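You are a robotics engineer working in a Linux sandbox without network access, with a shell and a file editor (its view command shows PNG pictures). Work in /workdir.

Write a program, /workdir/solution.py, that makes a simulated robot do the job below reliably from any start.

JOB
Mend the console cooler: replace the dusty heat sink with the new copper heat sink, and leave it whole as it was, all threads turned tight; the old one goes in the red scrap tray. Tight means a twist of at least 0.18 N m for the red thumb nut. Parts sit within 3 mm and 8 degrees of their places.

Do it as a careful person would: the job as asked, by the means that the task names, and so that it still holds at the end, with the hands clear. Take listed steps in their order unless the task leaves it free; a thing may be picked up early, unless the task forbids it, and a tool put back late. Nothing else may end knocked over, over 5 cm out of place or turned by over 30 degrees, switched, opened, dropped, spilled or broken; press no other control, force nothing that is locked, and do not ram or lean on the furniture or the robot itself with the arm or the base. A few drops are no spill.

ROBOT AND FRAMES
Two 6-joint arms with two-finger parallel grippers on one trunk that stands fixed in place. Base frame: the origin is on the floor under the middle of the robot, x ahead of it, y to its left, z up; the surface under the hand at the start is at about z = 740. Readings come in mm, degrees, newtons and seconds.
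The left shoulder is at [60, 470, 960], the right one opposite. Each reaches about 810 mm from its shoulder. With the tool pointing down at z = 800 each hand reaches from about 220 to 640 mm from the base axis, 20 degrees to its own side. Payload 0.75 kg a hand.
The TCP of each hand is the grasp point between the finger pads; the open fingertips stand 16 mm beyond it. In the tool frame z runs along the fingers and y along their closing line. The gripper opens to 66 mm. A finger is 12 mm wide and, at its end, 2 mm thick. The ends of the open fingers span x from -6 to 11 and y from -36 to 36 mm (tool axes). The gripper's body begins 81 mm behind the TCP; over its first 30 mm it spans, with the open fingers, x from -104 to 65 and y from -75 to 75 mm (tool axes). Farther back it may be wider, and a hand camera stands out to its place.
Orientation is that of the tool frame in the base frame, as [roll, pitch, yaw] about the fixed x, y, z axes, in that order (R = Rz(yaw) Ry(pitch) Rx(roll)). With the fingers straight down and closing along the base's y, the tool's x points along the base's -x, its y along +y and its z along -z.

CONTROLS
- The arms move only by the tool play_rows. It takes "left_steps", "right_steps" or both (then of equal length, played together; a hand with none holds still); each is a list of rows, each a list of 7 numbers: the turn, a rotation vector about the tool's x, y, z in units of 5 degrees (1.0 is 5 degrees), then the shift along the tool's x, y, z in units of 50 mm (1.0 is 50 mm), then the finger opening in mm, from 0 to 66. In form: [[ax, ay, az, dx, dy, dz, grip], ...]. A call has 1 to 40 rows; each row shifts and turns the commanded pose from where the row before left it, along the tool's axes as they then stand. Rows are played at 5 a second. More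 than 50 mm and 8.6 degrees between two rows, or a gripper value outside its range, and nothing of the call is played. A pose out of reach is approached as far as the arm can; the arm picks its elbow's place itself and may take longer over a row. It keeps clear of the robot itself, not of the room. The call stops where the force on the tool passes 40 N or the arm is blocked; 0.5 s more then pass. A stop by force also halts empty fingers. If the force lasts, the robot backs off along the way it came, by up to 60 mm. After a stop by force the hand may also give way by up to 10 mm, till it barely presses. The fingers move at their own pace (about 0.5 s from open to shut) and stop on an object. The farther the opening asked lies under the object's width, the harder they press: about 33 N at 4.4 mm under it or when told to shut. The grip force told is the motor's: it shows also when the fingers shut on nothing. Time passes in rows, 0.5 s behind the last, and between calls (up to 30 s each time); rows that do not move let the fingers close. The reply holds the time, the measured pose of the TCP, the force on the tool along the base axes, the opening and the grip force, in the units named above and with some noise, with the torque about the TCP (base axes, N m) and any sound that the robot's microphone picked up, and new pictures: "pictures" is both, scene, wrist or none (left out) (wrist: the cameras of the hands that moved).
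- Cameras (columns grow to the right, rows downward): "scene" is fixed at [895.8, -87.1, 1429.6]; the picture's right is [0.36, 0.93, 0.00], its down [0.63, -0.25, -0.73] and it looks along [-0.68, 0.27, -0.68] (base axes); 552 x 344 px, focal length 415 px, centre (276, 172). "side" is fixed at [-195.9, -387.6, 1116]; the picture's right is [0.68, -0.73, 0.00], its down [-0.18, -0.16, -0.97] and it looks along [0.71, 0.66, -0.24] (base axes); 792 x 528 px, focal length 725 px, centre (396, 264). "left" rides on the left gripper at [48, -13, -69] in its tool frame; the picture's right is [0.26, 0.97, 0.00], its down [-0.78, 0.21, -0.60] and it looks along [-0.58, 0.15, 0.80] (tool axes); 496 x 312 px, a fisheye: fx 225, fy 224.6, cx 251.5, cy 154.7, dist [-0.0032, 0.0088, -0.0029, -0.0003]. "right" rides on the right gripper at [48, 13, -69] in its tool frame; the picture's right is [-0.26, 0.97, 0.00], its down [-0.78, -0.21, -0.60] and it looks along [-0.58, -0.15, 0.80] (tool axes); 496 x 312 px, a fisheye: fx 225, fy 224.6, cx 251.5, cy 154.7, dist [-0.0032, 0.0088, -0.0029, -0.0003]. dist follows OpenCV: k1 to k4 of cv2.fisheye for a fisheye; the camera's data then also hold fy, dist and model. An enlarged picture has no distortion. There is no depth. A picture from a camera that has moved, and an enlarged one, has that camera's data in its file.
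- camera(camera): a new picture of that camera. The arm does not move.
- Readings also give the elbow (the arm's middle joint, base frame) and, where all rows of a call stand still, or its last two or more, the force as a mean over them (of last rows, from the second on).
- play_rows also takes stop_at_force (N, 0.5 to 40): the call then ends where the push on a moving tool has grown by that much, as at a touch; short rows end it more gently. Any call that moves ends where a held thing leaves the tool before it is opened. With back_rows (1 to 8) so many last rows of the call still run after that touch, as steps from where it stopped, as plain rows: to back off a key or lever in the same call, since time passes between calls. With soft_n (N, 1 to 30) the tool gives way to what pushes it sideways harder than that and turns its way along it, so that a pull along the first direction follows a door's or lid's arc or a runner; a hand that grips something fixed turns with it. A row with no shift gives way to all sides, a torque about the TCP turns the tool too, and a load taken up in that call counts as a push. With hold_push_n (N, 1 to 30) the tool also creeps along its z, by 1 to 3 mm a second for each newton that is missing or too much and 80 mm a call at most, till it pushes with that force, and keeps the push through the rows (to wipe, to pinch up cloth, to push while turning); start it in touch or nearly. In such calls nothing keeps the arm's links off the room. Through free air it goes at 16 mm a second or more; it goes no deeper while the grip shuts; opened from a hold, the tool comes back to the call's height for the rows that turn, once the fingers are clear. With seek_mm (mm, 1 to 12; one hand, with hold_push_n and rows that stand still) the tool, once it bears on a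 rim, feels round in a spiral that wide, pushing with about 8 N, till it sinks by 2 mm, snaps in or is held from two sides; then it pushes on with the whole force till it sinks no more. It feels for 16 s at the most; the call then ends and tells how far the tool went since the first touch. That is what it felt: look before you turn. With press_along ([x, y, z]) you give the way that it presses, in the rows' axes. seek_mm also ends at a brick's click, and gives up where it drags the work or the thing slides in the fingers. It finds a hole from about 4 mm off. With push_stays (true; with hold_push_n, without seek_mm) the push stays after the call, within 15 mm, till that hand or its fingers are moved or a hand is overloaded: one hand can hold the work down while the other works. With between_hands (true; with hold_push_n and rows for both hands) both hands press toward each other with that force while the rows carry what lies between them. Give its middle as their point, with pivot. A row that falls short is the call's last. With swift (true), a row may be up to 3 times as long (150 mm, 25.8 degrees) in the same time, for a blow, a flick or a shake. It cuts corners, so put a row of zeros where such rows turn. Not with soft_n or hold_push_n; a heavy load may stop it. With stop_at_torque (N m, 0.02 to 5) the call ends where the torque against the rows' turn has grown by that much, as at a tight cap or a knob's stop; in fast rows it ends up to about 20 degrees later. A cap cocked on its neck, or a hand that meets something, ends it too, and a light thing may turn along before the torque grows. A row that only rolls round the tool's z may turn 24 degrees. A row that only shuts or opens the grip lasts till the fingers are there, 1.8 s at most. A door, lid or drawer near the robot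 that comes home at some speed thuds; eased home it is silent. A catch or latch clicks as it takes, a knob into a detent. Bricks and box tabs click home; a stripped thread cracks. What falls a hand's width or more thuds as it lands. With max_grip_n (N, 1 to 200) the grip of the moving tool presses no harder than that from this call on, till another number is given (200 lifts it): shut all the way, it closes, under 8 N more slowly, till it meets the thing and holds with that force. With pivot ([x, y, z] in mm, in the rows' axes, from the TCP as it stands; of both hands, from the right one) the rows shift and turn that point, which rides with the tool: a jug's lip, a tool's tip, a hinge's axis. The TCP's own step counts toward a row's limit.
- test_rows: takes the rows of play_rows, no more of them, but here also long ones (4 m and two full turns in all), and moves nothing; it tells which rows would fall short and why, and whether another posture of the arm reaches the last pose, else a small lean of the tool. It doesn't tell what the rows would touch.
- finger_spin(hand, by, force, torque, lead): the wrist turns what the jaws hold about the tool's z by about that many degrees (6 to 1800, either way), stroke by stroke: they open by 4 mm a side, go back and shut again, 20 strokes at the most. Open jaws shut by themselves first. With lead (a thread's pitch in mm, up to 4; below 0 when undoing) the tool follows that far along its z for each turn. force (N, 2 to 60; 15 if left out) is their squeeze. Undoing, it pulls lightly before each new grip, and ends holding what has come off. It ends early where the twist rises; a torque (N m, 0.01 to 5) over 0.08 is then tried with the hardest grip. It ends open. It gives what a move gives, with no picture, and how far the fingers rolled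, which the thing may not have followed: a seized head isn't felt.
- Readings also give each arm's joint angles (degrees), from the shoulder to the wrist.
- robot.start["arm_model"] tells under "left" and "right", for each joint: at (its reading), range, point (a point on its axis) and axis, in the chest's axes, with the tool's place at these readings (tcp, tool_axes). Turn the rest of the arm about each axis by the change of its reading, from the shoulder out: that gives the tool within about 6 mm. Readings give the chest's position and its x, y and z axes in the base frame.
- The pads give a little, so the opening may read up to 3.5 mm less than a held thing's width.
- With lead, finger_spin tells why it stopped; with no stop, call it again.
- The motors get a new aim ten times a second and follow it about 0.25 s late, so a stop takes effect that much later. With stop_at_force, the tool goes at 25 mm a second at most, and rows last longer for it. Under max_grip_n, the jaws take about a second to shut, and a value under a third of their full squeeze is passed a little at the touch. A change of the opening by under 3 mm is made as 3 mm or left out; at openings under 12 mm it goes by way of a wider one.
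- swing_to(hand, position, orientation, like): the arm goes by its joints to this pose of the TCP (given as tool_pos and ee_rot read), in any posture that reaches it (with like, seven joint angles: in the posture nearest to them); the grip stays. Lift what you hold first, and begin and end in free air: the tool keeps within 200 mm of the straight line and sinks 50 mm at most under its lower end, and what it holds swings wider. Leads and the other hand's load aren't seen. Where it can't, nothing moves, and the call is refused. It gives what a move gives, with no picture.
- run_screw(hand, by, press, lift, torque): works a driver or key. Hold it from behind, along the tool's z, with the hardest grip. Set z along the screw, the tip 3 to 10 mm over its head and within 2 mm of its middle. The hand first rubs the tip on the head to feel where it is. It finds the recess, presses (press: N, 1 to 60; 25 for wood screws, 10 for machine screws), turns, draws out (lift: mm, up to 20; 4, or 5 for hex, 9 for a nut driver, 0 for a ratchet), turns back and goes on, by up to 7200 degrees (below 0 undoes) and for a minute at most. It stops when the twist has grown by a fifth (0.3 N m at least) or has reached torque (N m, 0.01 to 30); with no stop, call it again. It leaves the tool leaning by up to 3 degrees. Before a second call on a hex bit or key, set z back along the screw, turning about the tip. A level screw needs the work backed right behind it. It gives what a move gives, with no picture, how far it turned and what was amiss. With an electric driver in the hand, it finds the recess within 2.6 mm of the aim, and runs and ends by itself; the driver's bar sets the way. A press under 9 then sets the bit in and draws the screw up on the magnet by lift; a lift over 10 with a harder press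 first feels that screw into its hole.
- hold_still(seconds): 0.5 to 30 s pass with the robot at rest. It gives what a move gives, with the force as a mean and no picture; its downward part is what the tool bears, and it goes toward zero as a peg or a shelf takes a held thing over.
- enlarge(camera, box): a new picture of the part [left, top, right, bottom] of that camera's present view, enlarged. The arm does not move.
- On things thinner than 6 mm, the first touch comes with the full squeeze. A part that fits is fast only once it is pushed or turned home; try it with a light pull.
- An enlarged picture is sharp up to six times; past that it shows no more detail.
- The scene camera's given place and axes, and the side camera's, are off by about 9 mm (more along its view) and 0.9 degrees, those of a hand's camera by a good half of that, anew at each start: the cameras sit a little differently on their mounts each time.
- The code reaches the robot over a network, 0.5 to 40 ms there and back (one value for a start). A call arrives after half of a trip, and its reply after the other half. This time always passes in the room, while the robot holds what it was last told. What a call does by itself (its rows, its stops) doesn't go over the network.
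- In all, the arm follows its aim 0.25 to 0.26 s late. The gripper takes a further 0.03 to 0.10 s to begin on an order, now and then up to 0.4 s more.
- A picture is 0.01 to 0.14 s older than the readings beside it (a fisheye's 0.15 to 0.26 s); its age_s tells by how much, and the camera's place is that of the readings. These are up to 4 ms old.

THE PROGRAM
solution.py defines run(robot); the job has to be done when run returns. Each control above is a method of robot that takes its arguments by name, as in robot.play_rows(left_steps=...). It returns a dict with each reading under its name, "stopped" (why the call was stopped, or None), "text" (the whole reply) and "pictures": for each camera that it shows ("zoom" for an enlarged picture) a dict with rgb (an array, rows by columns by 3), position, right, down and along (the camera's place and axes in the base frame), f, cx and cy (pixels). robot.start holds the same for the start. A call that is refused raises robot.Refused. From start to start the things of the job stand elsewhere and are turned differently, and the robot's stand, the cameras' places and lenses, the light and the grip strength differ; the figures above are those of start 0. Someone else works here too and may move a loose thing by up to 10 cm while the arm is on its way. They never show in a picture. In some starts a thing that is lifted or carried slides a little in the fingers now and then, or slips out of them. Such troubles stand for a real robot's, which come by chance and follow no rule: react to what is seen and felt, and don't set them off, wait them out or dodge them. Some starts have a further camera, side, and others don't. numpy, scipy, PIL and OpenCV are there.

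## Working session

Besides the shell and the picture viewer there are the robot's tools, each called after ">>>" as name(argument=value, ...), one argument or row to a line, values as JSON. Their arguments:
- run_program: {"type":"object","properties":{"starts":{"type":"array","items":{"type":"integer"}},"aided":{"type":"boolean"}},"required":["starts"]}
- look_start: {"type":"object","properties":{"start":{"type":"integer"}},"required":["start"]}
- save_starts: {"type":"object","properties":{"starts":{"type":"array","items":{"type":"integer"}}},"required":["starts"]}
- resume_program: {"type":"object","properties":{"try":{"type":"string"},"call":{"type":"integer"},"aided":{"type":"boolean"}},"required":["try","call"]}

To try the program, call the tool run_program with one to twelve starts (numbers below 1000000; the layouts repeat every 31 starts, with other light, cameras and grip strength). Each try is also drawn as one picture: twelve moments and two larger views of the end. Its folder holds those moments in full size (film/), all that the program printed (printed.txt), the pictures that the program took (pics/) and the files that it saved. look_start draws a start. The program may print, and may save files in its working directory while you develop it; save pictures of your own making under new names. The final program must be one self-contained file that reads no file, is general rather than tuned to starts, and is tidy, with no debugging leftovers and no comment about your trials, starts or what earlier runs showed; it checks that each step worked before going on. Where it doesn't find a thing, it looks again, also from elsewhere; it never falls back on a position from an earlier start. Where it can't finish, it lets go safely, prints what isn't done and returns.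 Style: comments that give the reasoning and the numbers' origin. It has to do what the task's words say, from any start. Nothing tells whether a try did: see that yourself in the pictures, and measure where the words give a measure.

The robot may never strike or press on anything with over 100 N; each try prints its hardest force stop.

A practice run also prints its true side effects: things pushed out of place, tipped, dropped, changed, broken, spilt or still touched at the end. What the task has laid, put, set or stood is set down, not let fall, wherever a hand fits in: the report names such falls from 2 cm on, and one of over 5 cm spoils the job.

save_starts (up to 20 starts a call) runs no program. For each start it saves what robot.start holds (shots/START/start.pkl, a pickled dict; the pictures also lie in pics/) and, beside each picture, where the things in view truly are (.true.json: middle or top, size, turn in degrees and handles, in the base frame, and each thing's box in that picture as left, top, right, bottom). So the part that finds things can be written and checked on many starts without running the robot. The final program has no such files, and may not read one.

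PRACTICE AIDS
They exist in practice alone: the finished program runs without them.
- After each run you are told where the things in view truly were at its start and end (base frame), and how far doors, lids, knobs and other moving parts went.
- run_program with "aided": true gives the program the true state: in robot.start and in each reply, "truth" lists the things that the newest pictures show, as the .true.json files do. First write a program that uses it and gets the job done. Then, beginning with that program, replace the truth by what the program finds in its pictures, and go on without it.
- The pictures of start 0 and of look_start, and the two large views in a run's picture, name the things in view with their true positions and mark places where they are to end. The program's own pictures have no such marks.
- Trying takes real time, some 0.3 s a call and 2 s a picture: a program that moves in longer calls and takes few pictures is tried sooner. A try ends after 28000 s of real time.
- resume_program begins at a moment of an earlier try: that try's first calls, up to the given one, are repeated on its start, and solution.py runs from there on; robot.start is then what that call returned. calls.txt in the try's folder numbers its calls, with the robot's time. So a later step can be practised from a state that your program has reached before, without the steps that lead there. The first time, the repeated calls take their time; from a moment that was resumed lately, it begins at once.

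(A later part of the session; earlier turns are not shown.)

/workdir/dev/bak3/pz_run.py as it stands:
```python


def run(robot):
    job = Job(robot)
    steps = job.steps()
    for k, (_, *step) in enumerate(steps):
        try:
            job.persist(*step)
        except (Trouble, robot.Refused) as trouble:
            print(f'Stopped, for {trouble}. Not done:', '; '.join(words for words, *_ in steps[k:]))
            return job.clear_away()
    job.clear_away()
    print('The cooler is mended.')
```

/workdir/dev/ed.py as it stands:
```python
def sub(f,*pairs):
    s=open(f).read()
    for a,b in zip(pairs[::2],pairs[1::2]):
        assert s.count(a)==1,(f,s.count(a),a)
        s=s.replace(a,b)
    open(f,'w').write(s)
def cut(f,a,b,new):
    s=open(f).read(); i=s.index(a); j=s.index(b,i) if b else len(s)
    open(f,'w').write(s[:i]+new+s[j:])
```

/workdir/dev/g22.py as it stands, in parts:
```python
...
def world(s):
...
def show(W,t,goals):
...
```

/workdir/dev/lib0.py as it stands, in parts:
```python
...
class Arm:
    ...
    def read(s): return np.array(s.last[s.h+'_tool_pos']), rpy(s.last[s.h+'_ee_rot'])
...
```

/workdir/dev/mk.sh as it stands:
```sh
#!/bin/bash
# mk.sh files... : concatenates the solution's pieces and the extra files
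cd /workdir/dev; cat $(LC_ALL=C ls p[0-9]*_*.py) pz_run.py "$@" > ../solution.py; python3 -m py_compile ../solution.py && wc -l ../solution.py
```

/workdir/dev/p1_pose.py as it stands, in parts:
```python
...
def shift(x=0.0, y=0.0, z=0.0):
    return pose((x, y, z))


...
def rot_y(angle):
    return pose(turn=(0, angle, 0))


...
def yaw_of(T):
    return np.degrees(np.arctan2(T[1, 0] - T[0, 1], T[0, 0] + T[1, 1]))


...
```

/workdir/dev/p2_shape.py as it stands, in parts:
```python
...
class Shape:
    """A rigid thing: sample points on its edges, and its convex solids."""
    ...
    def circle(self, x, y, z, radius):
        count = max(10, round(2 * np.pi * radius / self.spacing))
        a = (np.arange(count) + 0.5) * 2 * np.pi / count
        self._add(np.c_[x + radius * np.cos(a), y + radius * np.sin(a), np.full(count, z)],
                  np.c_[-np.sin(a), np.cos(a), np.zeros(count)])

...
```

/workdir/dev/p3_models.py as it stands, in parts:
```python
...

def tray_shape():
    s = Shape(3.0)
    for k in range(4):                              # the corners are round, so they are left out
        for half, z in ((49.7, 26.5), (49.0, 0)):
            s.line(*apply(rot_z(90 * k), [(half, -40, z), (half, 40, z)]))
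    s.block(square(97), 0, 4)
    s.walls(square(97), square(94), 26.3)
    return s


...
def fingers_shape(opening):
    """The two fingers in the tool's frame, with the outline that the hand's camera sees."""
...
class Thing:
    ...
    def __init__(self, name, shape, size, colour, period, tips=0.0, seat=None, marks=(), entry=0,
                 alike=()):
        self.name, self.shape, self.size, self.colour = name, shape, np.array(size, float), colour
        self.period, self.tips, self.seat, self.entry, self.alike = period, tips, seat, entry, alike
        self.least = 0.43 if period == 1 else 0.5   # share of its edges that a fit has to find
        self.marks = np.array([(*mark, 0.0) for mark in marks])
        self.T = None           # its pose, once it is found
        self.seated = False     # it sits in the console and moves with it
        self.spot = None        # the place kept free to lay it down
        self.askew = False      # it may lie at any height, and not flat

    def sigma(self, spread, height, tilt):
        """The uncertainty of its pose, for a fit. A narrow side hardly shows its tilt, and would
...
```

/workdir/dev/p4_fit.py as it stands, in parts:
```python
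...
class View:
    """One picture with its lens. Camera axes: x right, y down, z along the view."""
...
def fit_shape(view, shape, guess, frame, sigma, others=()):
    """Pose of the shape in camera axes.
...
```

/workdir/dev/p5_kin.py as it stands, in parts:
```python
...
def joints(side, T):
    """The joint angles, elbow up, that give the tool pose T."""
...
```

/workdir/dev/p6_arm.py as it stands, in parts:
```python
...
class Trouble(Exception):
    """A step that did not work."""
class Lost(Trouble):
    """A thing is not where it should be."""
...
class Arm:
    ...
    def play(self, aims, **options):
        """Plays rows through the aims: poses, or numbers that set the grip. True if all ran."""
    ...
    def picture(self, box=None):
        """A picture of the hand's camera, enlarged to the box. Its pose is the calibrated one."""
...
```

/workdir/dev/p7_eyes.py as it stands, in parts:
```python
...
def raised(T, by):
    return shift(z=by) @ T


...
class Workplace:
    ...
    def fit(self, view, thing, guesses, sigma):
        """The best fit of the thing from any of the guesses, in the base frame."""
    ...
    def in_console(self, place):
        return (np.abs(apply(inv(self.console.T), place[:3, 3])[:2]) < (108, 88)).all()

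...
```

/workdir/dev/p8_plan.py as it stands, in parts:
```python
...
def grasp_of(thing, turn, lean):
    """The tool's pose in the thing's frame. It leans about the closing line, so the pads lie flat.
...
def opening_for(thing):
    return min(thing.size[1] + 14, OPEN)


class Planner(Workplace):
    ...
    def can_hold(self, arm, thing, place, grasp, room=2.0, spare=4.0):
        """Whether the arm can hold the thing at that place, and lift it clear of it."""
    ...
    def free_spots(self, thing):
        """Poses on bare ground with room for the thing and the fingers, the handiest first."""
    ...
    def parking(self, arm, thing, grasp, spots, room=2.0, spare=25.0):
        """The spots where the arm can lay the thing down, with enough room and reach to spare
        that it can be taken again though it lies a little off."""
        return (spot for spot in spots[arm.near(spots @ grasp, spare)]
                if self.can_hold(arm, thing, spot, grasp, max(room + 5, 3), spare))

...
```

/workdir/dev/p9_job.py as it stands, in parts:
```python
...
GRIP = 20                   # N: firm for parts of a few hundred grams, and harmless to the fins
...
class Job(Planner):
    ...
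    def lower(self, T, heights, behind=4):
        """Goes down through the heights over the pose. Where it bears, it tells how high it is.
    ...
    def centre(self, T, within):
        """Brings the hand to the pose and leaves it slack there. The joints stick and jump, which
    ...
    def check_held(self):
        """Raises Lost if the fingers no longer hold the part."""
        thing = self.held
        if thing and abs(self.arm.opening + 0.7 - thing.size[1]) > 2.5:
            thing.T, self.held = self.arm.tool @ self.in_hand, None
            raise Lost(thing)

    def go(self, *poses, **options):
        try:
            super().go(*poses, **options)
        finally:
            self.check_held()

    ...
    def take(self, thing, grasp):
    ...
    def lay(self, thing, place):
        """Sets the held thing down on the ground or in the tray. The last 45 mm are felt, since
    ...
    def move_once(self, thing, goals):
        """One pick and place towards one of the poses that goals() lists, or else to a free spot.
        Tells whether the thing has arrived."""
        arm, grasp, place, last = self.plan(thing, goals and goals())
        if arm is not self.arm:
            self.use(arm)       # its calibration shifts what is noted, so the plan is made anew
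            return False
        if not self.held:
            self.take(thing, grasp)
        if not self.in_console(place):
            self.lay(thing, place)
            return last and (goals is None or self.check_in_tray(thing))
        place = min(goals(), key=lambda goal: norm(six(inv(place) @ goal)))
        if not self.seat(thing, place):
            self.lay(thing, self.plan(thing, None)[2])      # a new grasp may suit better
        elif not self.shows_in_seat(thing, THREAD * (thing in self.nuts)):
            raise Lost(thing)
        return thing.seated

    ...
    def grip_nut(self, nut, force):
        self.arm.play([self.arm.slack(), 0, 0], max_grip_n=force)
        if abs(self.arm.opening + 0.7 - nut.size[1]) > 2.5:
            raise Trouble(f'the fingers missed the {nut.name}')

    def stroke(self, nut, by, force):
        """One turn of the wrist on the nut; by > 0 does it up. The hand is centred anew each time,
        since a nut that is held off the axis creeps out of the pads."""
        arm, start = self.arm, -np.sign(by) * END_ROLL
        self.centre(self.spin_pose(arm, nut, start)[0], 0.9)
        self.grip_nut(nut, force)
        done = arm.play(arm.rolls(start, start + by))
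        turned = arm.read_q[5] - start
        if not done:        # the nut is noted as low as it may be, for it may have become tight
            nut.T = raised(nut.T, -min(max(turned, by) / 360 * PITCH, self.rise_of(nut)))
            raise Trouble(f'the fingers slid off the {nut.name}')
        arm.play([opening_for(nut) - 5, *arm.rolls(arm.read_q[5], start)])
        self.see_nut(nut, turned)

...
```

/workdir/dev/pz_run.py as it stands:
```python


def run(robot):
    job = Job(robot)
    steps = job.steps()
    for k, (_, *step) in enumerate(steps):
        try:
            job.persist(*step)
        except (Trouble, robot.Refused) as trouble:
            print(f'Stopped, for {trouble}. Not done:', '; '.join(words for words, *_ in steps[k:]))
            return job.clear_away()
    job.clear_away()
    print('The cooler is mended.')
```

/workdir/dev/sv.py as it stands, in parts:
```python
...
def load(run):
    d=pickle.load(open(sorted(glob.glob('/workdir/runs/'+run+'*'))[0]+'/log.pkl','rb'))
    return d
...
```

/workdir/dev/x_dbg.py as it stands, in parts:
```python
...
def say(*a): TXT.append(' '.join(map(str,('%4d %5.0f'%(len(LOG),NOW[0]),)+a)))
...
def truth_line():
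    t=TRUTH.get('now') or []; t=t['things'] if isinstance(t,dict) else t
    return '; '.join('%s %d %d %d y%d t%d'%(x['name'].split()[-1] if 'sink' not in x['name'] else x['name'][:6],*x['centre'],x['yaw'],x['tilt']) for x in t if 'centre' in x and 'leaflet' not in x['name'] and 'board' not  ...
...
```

View /tmp/m.png

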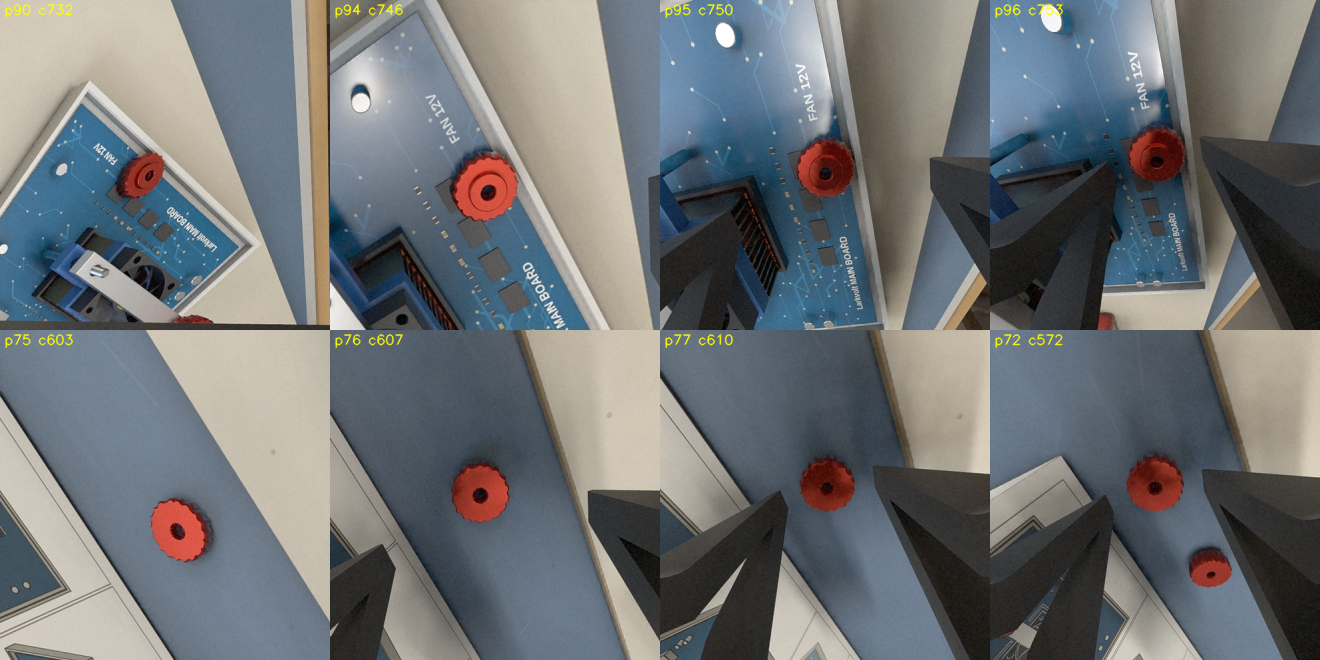

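```bash
cd /workdir/dev; cat off.py; cat > g36.py <<'E'
"share of the boss's ring on nut pictures"
from off import *
boss=Shape(0.7); boss.circle(0,0,15,7.9)
res=[]
for dd in sorted(glob.glob('/workdir/runs/05*/log.pkl'))+sorted(glob.glob('/workdir/runs/04[5-9]*/log.pkl')):
    run=dd.split('/')[-2]; d=pickle.load(open(dd,'rb'))
    for f in d['fits']:
        if not f['name'].endswith('nut') or f['pose'] is None or f['share']<0.35: continue
        if (f['pose']@f['T'])[2,3]>800: continue
        p=dict(d['pics'][f['pic']][1]); p['rgb']=cv2.imdecode(p['rgb'],1); v=View(p)
        o=[(fingers_shape(f['opening']),inv(f['mount']),1.5)]
        r=[fit_shape(v,boss,f['T']@shift(z=dz),f['T'],s,o).share for dz,s in ((0,(1,1,2,.1,.1,.1)),(2,(.5,.5,2,.1,.1,.1)))]
        res.append((r[1],r[0],run,f['pic'],f['share']))
res.sort(reverse=True)
print(len(res))
for r in res[:45]: print('%.2f %.2f %s p%d %.2f'%r)
E
time python3 g36.py
```

```text
"offline replay of logged pictures"
from sv import *
for f in ('p6_arm.py','p7_eyes.py','p8_plan.py','p9_job.py'): exec(compile(open(f).read(),f,'exec'))
class R: pass
_c={}
def replay(run,k):
    if run not in _c:
        _c.clear(); dd=sorted(glob.glob('/workdir/runs/'+run+'*'))[0]; _c[run]=(load(run),pickle.load(open(dd+'/states.pkl','rb')))
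    d,S=_c[run]; r=R(); r.start=pickle.load(open('/workdir/shots/0/start.pkl','rb')); W=Job(r)
    call=d['pics'][k][0]; st=[v for n,v in S.items() if n!='pics' and v[0]<=call]
    if st:
        s=st[-1][1]
        for t,v in zip(W.things,s['things']): t.T,t.seated,t.spot=v
    f=[f for f in d['fits'] if f['pic']==k]; W.arm=W.arms[1]
    view=View(pic(d,k))
    if f:
        W.arm.mount,W.arm.opening,view.pose=f[0]['mount'],f[0]['opening'],f[0]['pose']; W.arm.calibrated=bool(st)
        for x in f:
            if x['name']=='console' and st: W.place(W.console,view.pose@x['T'])
    return W,view,f
def truth_at(run,k):
    d=_c[run][0]; L=d['log']; n=d['pics'][k][0]
    for l in L[:n][::-1]:
        t=l['out'].get('truth')
        if t: return t['things'] if isinstance(t,dict) else t
def replay2(run,k):
    "any hand picture, with the state of the step's start"
    W,view,f=replay(run,k); d,S=_c[run]; n=d['pics'][k][0]; L=d['log']; side=L[n-1]['args']['camera']
    s=[v for m,v in S.items() if m!='pics' and v[0]<=n][-1][1]; nxt=[v for m,v in S.items() if m!='pics' and v[0]>n]
    for j,(a,v) in enumerate(zip(W.arms,s['arms'])):
        if not v[5] and nxt: v=nxt[0][1]['arms'][j]
        a.zeros,a.mount,a.lag,a.aim,a.grip,a.calibrated=v
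    W.leaflet=s['leaflet']; W.bare=s['bare']
    if side in('left','right'):
        W.arm=W.arms[side=='right']; W.arm.take([l for l in L[:n] if side+'_ee_rot' in l['out']][-1]['out']); view.pose=W.arm.camera
    else: view.pose=view.told
    return W,view
245
0.85 0.86 052_start371 p129 0.56
0.85 0.86 052_start371 p114 0.56
0.84 0.85 052_start371 p109 0.56
0.84 0.85 052_start371 p104 0.55
0.84 0.85 052_start371 p124 0.57
0.82 0.84 052_start371 p119 0.56
0.82 0.85 052_start371 p99 0.57
0.79 0.83 052_start371 p94 0.56
0.76 0.77 052_start371 p100 0.58
0.76 0.77 052_start371 p95 0.55
0.71 0.73 052_start371 p120 0.53
0.69 0.69 052_start371 p125 0.55
0.68 0.68 052_start371 p105 0.54
0.66 0.67 052_start371 p115 0.52
0.64 0.71 052_start371 p110 0.54
0.62 0.63 052_start371 p116 0.55
0.62 0.63 052_start371 p131 0.51
0.61 0.71 052_start371 p101 0.55
0.60 0.61 052_start371 p111 0.58
0.59 0.62 052_start371 p126 0.55
0.59 0.61 052_start371 p96 0.55
0.57 0.62 052_start371 p121 0.56
0.56 0.54 052_start371 p130 0.54
0.54 0.55 052_start371 p106 0.53
0.34 0.41 045_start131 p69 0.49
0.32 0.32 051_start312 p89 0.61
0.32 0.19 052_start359 p91 0.64
0.32 0.19 050_start156 p80 0.55
0.31 0.36 045_start130 p64 0.56
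0.31 0.32 049_start156 p69 0.51
0.31 0.34 052_start371 p77 0.55
0.30 0.32 050_start156 p68 0.48
0.30 0.33 049_start173 p90 0.71
0.30 0.14 052_start363 p83 0.65
0.30 0.22 051_start310 p75 0.58
0.30 0.31 045_start125 p83 0.56
0.29 0.17 052_start363 p95 0.63
0.29 0.33 050_start158 p69 0.67
0.28 0.31 050_start187 p67 0.48
0.28 0.39 049_start156 p81 0.55
0.28 0.28 050_start162 p82 0.59
0.28 0.31 049_start173 p89 0.66
0.28 0.31 049_start173 p78 0.71
0.28 0.34 052_start366 p69 0.51
0.28 0.32 049_start158 p82 0.59
real	0m7.964s
user	0m14.476s
sys	0m0.332s
```

```bash
cd /workdir/dev; cat > /tmp/e2.py <<'E'
exec(open('ed.py').read())
sub('p3_models.py','''def tray_shape():''','''def boss_shape():
    """The ring of the boss under a nut, which shows when it lies on its head. The nut's shape then
    fits 2 mm low, so the ring is put that much higher."""
    s = Shape(0.7)
    s.circle(0, 0, 17, 7.9)
    return s


def tray_shape():''','''        self.askew = False      # it may lie at any height, and not flat
''','''        self.askew = False      # it may lie at any height, and not flat
        self.on_head = False    # a nut that has fallen may land so
''')
sub('p7_eyes.py','''            raise Lost(thing)
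        # A fit's tilt''','''            raise Lost(thing)
        if thing in self.nuts and thing.askew and spread > 4:
            # From this far, over 60 % of a boss's ring are found; shadows make up for 35 % at most.
            T = inv(view.pose) @ fit.T
            thing.on_head = fit_shape(view, boss_shape(), T, T, (0.5, 0.5, 2, 0.1, 0.1, 0.1)).share > 0.45
        # A fit's tilt''')
sub('p9_job.py','''            self.take(thing, grasp)
        if not self.in_console(place):''','''            self.take(thing, grasp)
        if thing.on_head:
            self.turn_over(thing)
            return False
        if not self.in_console(place):''',
'''    def stroke(self, nut, by, force):''','''    def turn_over(self, nut):
        """Rolls the held nut from its head onto its foot, in two swings of the hand from its one
        lean to the other. In between it stands on its rim, and the fingers keep it from rolling off."""
        def swing(height, depth):
            """Grasps that point at the nut's middle, which is that high, and reach past it by depth."""
            return [shift(z=height) @ rot_y(180 + lean) @ shift(-2.8, 0, depth - 16)
                    for lean in range(42, -43, -14)]

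        arm = self.arm
        place = next((spot for spot in self.parking(arm, nut, inv(self.in_hand), self.free_spots(nut))
                      if all(self.can_hold(arm, nut, spot, grasp, 2, 20) for grasp in swing(8, 0))), None)
        if place is None:
            raise Trouble(f'there is no room to turn the {nut.name} over')
        self.lay(nut, place)
        nut.askew = True        # so the next grasp looks which way up it is
        for middle, depth in ((5.5, 0), (13.5, 4)):
            held, aloft = place @ swing(middle, depth), place @ swing(24, depth)
            self.go(*aloft[3::-1], step=7)
            self.lower(held[0], np.arange(24 - middle - 3, -3, -3))
            self.centre(held[0], 1.5)
            self.grip_nut(nut, GRIP)
            self.go(*aloft, step=7)
            self.lower(aloft[-1], range(-4, -25, -3))
            arm.play([opening_for(nut)])
        self.go(raised(arm.tool, 25), step=6)

    def stroke(self, nut, by, force):''')
E
python3 /tmp/e2.py; cat > g37.py <<'E'
"is there room to turn a nut over?"
from g22 import *
def swing(height, depth): return [shift(z=height) @ rot_y(180 + lean) @ shift(-2.8, 0, depth - 16) for lean in range(42, -43, -14)]
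for s in map(int,sys.argv[1:] or range(31)):
    W=world(s); t0=time.time(); o=[]
    for t in (W.collar,W.dusty,W.bar,W.fan,*W.nuts):
        t.spot=next(W.parking(W.arm,t,grasp_of(t,0,0),W.free_spots(t)),None)
    n=W.nuts[0]; arm=W.arm
    for late in (0,1):
        if late:
            for t in (*W.nuts,): show(W,t,None)
        t0=time.time()
        p=next((spot for spot in W.parking(arm,n,grasp_of(n,0,0),W.free_spots(n)) if all(W.can_hold(arm,n,spot,g,2,20) for g in swing(8,0))),None)
        o.append('%s %.1fs'%(None if p is None else (p[:3,3].round(),round(yaw_of(p)),[round(joints(arm.side,p@g)[5]) for g in swing(8,0)]),time.time()-t0)); break
    print(s,arm.side,*o,flush=True)
E
python3 g37.py
```

```text
0 left (array([459., 470., 740.]), 89, [-39, -50, -66, -89, -111, -128, -140]) 1.5s
1 right None 2.5s
2 right (array([ 377., -357.,  740.]), -66, [31, 41, 59, 85, 114, 135, 148]) 4.7s
3 right None 18.0s
4 left (array([550., 432., 740.]), 60, [-45, -47, -53, -64, -82, -104, -123]) 2.8s
5 right None 6.1s
6 right (array([ 382., -567.,  740.]), -91, [29, 37, 51, 74, 105, 132, 149]) 18.5s
7 right None 2.3s
8 right (array([ 353., -657.,  740.]), -102, [29, 36, 48, 69, 100, 129, 148]) 5.9s
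9 left (array([545., 410., 740.]), 80, [-51, -59, -71, -87, -103, -117, -127]) 1.1s
10 right None 2.6s
11 left (array([413., 426., 740.]), 85, [-34, -46, -65, -92, -117, -135, -146]) 0.5s
12 left (array([541., 421., 740.]), 55, [-43, -44, -49, -60, -79, -103, -124]) 1.5s
13 left (array([502., 451., 740.]), 118, [-47, -70, -98, -120, -133, -141, -143]) 3.0s
14 left (array([547., 425., 740.]), 77, [-50, -57, -67, -82, -99, -114, -126]) 1.0s
15 left None 4.2s
16 left (array([410., 428., 740.]), 96, [-33, -49, -73, -102, -126, -140, -148]) 8.8s
17 right None 5.7s
18 left (array([385., 403., 740.]), 74, [-30, -41, -58, -85, -115, -136, -149]) 1.1s
19 left (array([559., 449., 740.]), 75, [-50, -55, -64, -77, -94, -110, -123]) 1.2s
20 left (array([393., 391., 740.]), 88, [-32, -47, -71, -101, -125, -140, -149]) 0.5s
21 left (array([396., 408., 740.]), 89, [-32, -46, -69, -99, -124, -140, -149]) 1.8s
22 left (array([552., 417., 740.]), 61, [-47, -49, -55, -67, -84, -105, -123]) 9.6s
23 left (array([363., 328., 752.]), -95, [29, 36, 48, 69, 100, 129, 148]) 0.5s
24 left (array([499., 445., 740.]), 119, [-46, -70, -100, -122, -135, -142, -145]) 1.4s
25 right None 18.7s
26 left (array([541., 460., 740.]), 118, [-54, -76, -100, -119, -130, -136, -138]) 6.4s
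27 right (array([ 514., -363.,  740.]), -74, [48, 57, 70, 87, 105, 120, 130]) 0.9s
28 left (array([377., 180., 752.]), 4, [-30, -31, -36, -46, -67, -102, -136]) 0.7s
29 left (array([400., 441., 740.]), 94, [-32, -46, -69, -98, -123, -139, -149]) 7.6s
30 right None 3.2s
```

```bash
cd /workdir/dev; cat > x_flip.py <<'E'

# ---- development only: the first nut is turned over on purpose ----
_to=Job.turn_over; _tk=Job.take; FLIPPED=[]
def to_(W,n):
    say('TURN OVER')
    try: _to(W,n)
    finally: W.arm.picture((100,0,400,300)); say('TURNED',truth_line())
Job.turn_over=to_
def tk_(W,t,g):
    _tk(W,t,g); say('on_head',t.on_head)
    if not FLIPPED: FLIPPED.append(1); t.on_head=True
Job.take=tk_
_st=Job.steps
Job.steps=lambda W:_st(W)[:2]
E
./mk.sh x_dbg.py x_flip.py e9.py
```

```text
2121 ../solution.py
```

>>> run_program(
  starts=[372,374,378,383],
  aided=true,
)

```text
start 372: the program ran to its end; ended at 449 s after 304 calls; force stops 0; side effects: none; picture: runs/053_start372/film.png
truly, at the start (base frame, mm): open games console middle [369.0, 101.0, 801.0], turned -86.0 degrees; copper heat sink middle [449.0, -75.0, 768.0], turned -17.0 degrees; blue air collar middle [374.0, 102.0, 813.0], turned -86.0 degrees; processor fan middle [374.0, 102.0, 822.0], turned -86.0 degrees; clamp bar middle [374.0, 102.0, 834.0], turned -86.0 degrees; red thumb nut middle [371.0, 149.0, 846.0], turned -86.0 degrees; red thumb nut middle [377.0, 54.0, 846.0], turned -86.0 degrees; dusty heat sink middle [374.0, 102.0, 787.0], turned -86.0 degrees; scrap tray top [416.0, 305.0, 756.0], turned -91.0 degrees; beige job board middle [356.0, 62.0, 746.0], turned -91.0 degrees; red scrap tray middle [416.0, 305.0, 766.0], turned -91.0 degrees; console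 cooler leaflet middle [635.0, 13.0, 873.0], turned -102.0 degrees
truly, at the end (base frame, mm): open games console middle [369.0, 102.0, 801.0], turned -86.0 degrees; copper heat sink middle [449.0, -75.0, 768.0], turned -17.0 degrees; blue air collar middle [374.0, 102.0, 813.0], turned -86.0 degrees; processor fan middle [374.0, 102.0, 822.0], turned -86.0 degrees; clamp bar middle [374.0, 102.0, 834.0], turned -86.0 degrees; red thumb nut middle [316.0, 338.0, 759.0], turned 75.0 degrees; red thumb nut middle [377.0, 54.0, 846.0], turned -86.0 degrees; dusty heat sink middle [374.0, 102.0, 787.0], turned -86.0 degrees; scrap tray top [416.0, 306.0, 756.0], turned -91.0 degrees; red scrap tray middle [416.0, 306.0, 766.0], turned -91.0 degrees; beige job board middle [356.0, 62.0, 746.0], turned -91.0 degrees
done
cpu 41.298221448

start 374: the program ran to its end; ended at 458 s after 323 calls; force stops 0; side effects: none; picture: runs/053_start374/film.png
truly, at the start (base frame, mm): open games console middle [355.0, -2.0, 801.0], turned -91.0 degrees; copper heat sink middle [398.0, -171.0, 768.0], turned 10.0 degrees; blue air collar middle [360.0, -2.0, 813.0], turned -91.0 degrees; processor fan middle [360.0, -2.0, 822.0], turned -91.0 degrees; clamp bar middle [360.0, -2.0, 834.0], turned -91.0 degrees; red thumb nut middle [361.0, 46.0, 846.0], turned -91.0 degrees; red thumb nut middle [358.0, -50.0, 846.0], turned -91.0 degrees; dusty heat sink middle [360.0, -2.0, 787.0], turned -91.0 degrees; scrap tray top [455.0, 241.0, 756.0], turned -96.0 degrees; red scrap tray middle [455.0, 241.0, 766.0], turned -96.0 degrees; beige job board middle [375.0, 3.0, 746.0], turned -96.0 degrees; console cooler leaflet middle [677.0, 8.0, 873.0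], turned -93.0 degrees
truly, at the end (base frame, mm): open games console middle [355.0, -2.0, 801.0], turned -91.0 degrees; copper heat sink middle [398.0, -171.0, 768.0], turned 10.0 degrees; blue air collar middle [360.0, -2.0, 813.0], turned -91.0 degrees; processor fan middle [360.0, -2.0, 822.0], turned -91.0 degrees; clamp bar middle [360.0, -2.0, 834.0], turned -91.0 degrees; red thumb nut middle [477.0, 352.0, 747.0], turned -80.0 degrees; red thumb nut middle [358.0, -50.0, 846.0], turned -91.0 degrees; dusty heat sink middle [360.0, -2.0, 787.0], turned -91.0 degrees; scrap tray top [455.0, 241.0, 756.0], turned -96.0 degrees; red scrap tray middle [455.0, 241.0, 766.0], turned -96.0 degrees
done
cpu 55.159699861

start 378: the program ran to its end; ended at 452 s after 309 calls; force stops 0; side effects: none; picture: runs/053_start378/film.png
truly, at the start (base frame, mm): open games console middle [354.0, -159.0, 801.0], turned -142.0 degrees; copper heat sink middle [266.0, -387.0, 768.0], turned -118.0 degrees; blue air collar middle [357.0, -163.0, 813.0], turned -142.0 degrees; processor fan middle [357.0, -163.0, 822.0], turned -142.0 degrees; clamp bar middle [357.0, -163.0, 834.0], turned -142.0 degrees; red thumb nut middle [395.0, -134.0, 846.0], turned -142.0 degrees; red thumb nut middle [319.0, -192.0, 846.0], turned -142.0 degrees; dusty heat sink middle [357.0, -163.0, 787.0], turned -142.0 degrees; scrap tray top [574.0, -12.0, 756.0], turned -136.0 degrees; beige job board middle [360.0, -144.0, 746.0], turned -136.0 degrees; red scrap tray middle [574.0, -12.0, 766.0], turned -136.0 degrees; console cooler leaflet middle [630.0, -347.0, 873.0], turned -124.0 degrees
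truly, at the end (base frame, mm): open games console middle [354.0, -159.0, 801.0], turned -142.0 degrees; copper heat sink middle [266.0, -387.0, 768.0], turned -118.0 degrees; blue air collar middle [357.0, -163.0, 813.0], turned -142.0 degrees; processor fan middle [357.0, -163.0, 822.0], turned -142.0 degrees; clamp bar middle [357.0, -163.0, 834.0], turned -142.0 degrees; red thumb nut middle [416.0, -427.0, 747.0], turned 132.0 degrees; red thumb nut middle [319.0, -192.0, 846.0], turned -142.0 degrees; dusty heat sink middle [357.0, -163.0, 787.0], turned -142.0 degrees; scrap tray top [574.0, -12.0, 756.0], turned -136.0 degrees; beige job board middle [360.0, -144.0, 746.0], turned -136.0 degrees; console cooler leaflet middle [630.0, -347.0, 873.0], turned -124.0 degrees
done
cpu 28.906933954

start 383: the program ran to its end; ended at 495 s after 334 calls; force stops 0; side effects: none; picture: runs/053_start383/film.png
truly, at the start (base frame, mm): open games console middle [372.0, 8.0, 801.0], turned -105.0 degrees; copper heat sink middle [493.0, -239.0, 766.0], turned 120.0 degrees; blue air collar middle [377.0, 6.0, 813.0], turned -105.0 degrees; processor fan middle [377.0, 6.0, 822.0], turned -105.0 degrees; clamp bar middle [377.0, 6.0, 834.0], turned -105.0 degrees; red thumb nut middle [389.0, 53.0, 846.0], turned -105.0 degrees; red thumb nut middle [365.0, -40.0, 846.0], turned -105.0 degrees; dusty heat sink middle [377.0, 6.0, 787.0], turned -105.0 degrees; scrap tray top [461.0, 257.0, 756.0], turned -95.0 degrees; beige job board middle [385.0, 17.0, 746.0], turned -95.0 degrees; red scrap tray middle [461.0, 257.0, 766.0], turned -95.0 degrees
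truly, at the end (base frame, mm): open games console middle [372.0, 8.0, 801.0], turned -104.0 degrees; copper heat sink middle [494.0, -239.0, 766.0], turned 120.0 degrees; blue air collar middle [377.0, 7.0, 813.0], turned -104.0 degrees; processor fan middle [377.0, 7.0, 822.0], turned -104.0 degrees; clamp bar middle [377.0, 7.0, 834.0], turned -105.0 degrees; red thumb nut middle [473.0, 156.0, 759.0], turned -125.0 degrees; red thumb nut middle [365.0, -39.0, 846.0], turned -104.0 degrees; dusty heat sink middle [377.0, 7.0, 787.0], turned -104.0 degrees; scrap tray top [461.0, 262.0, 756.0], turned -96.0 degrees; red scrap tray middle [461.0, 262.0, 766.0], turned -96.0 degrees
done
cpu 54.083553277
```

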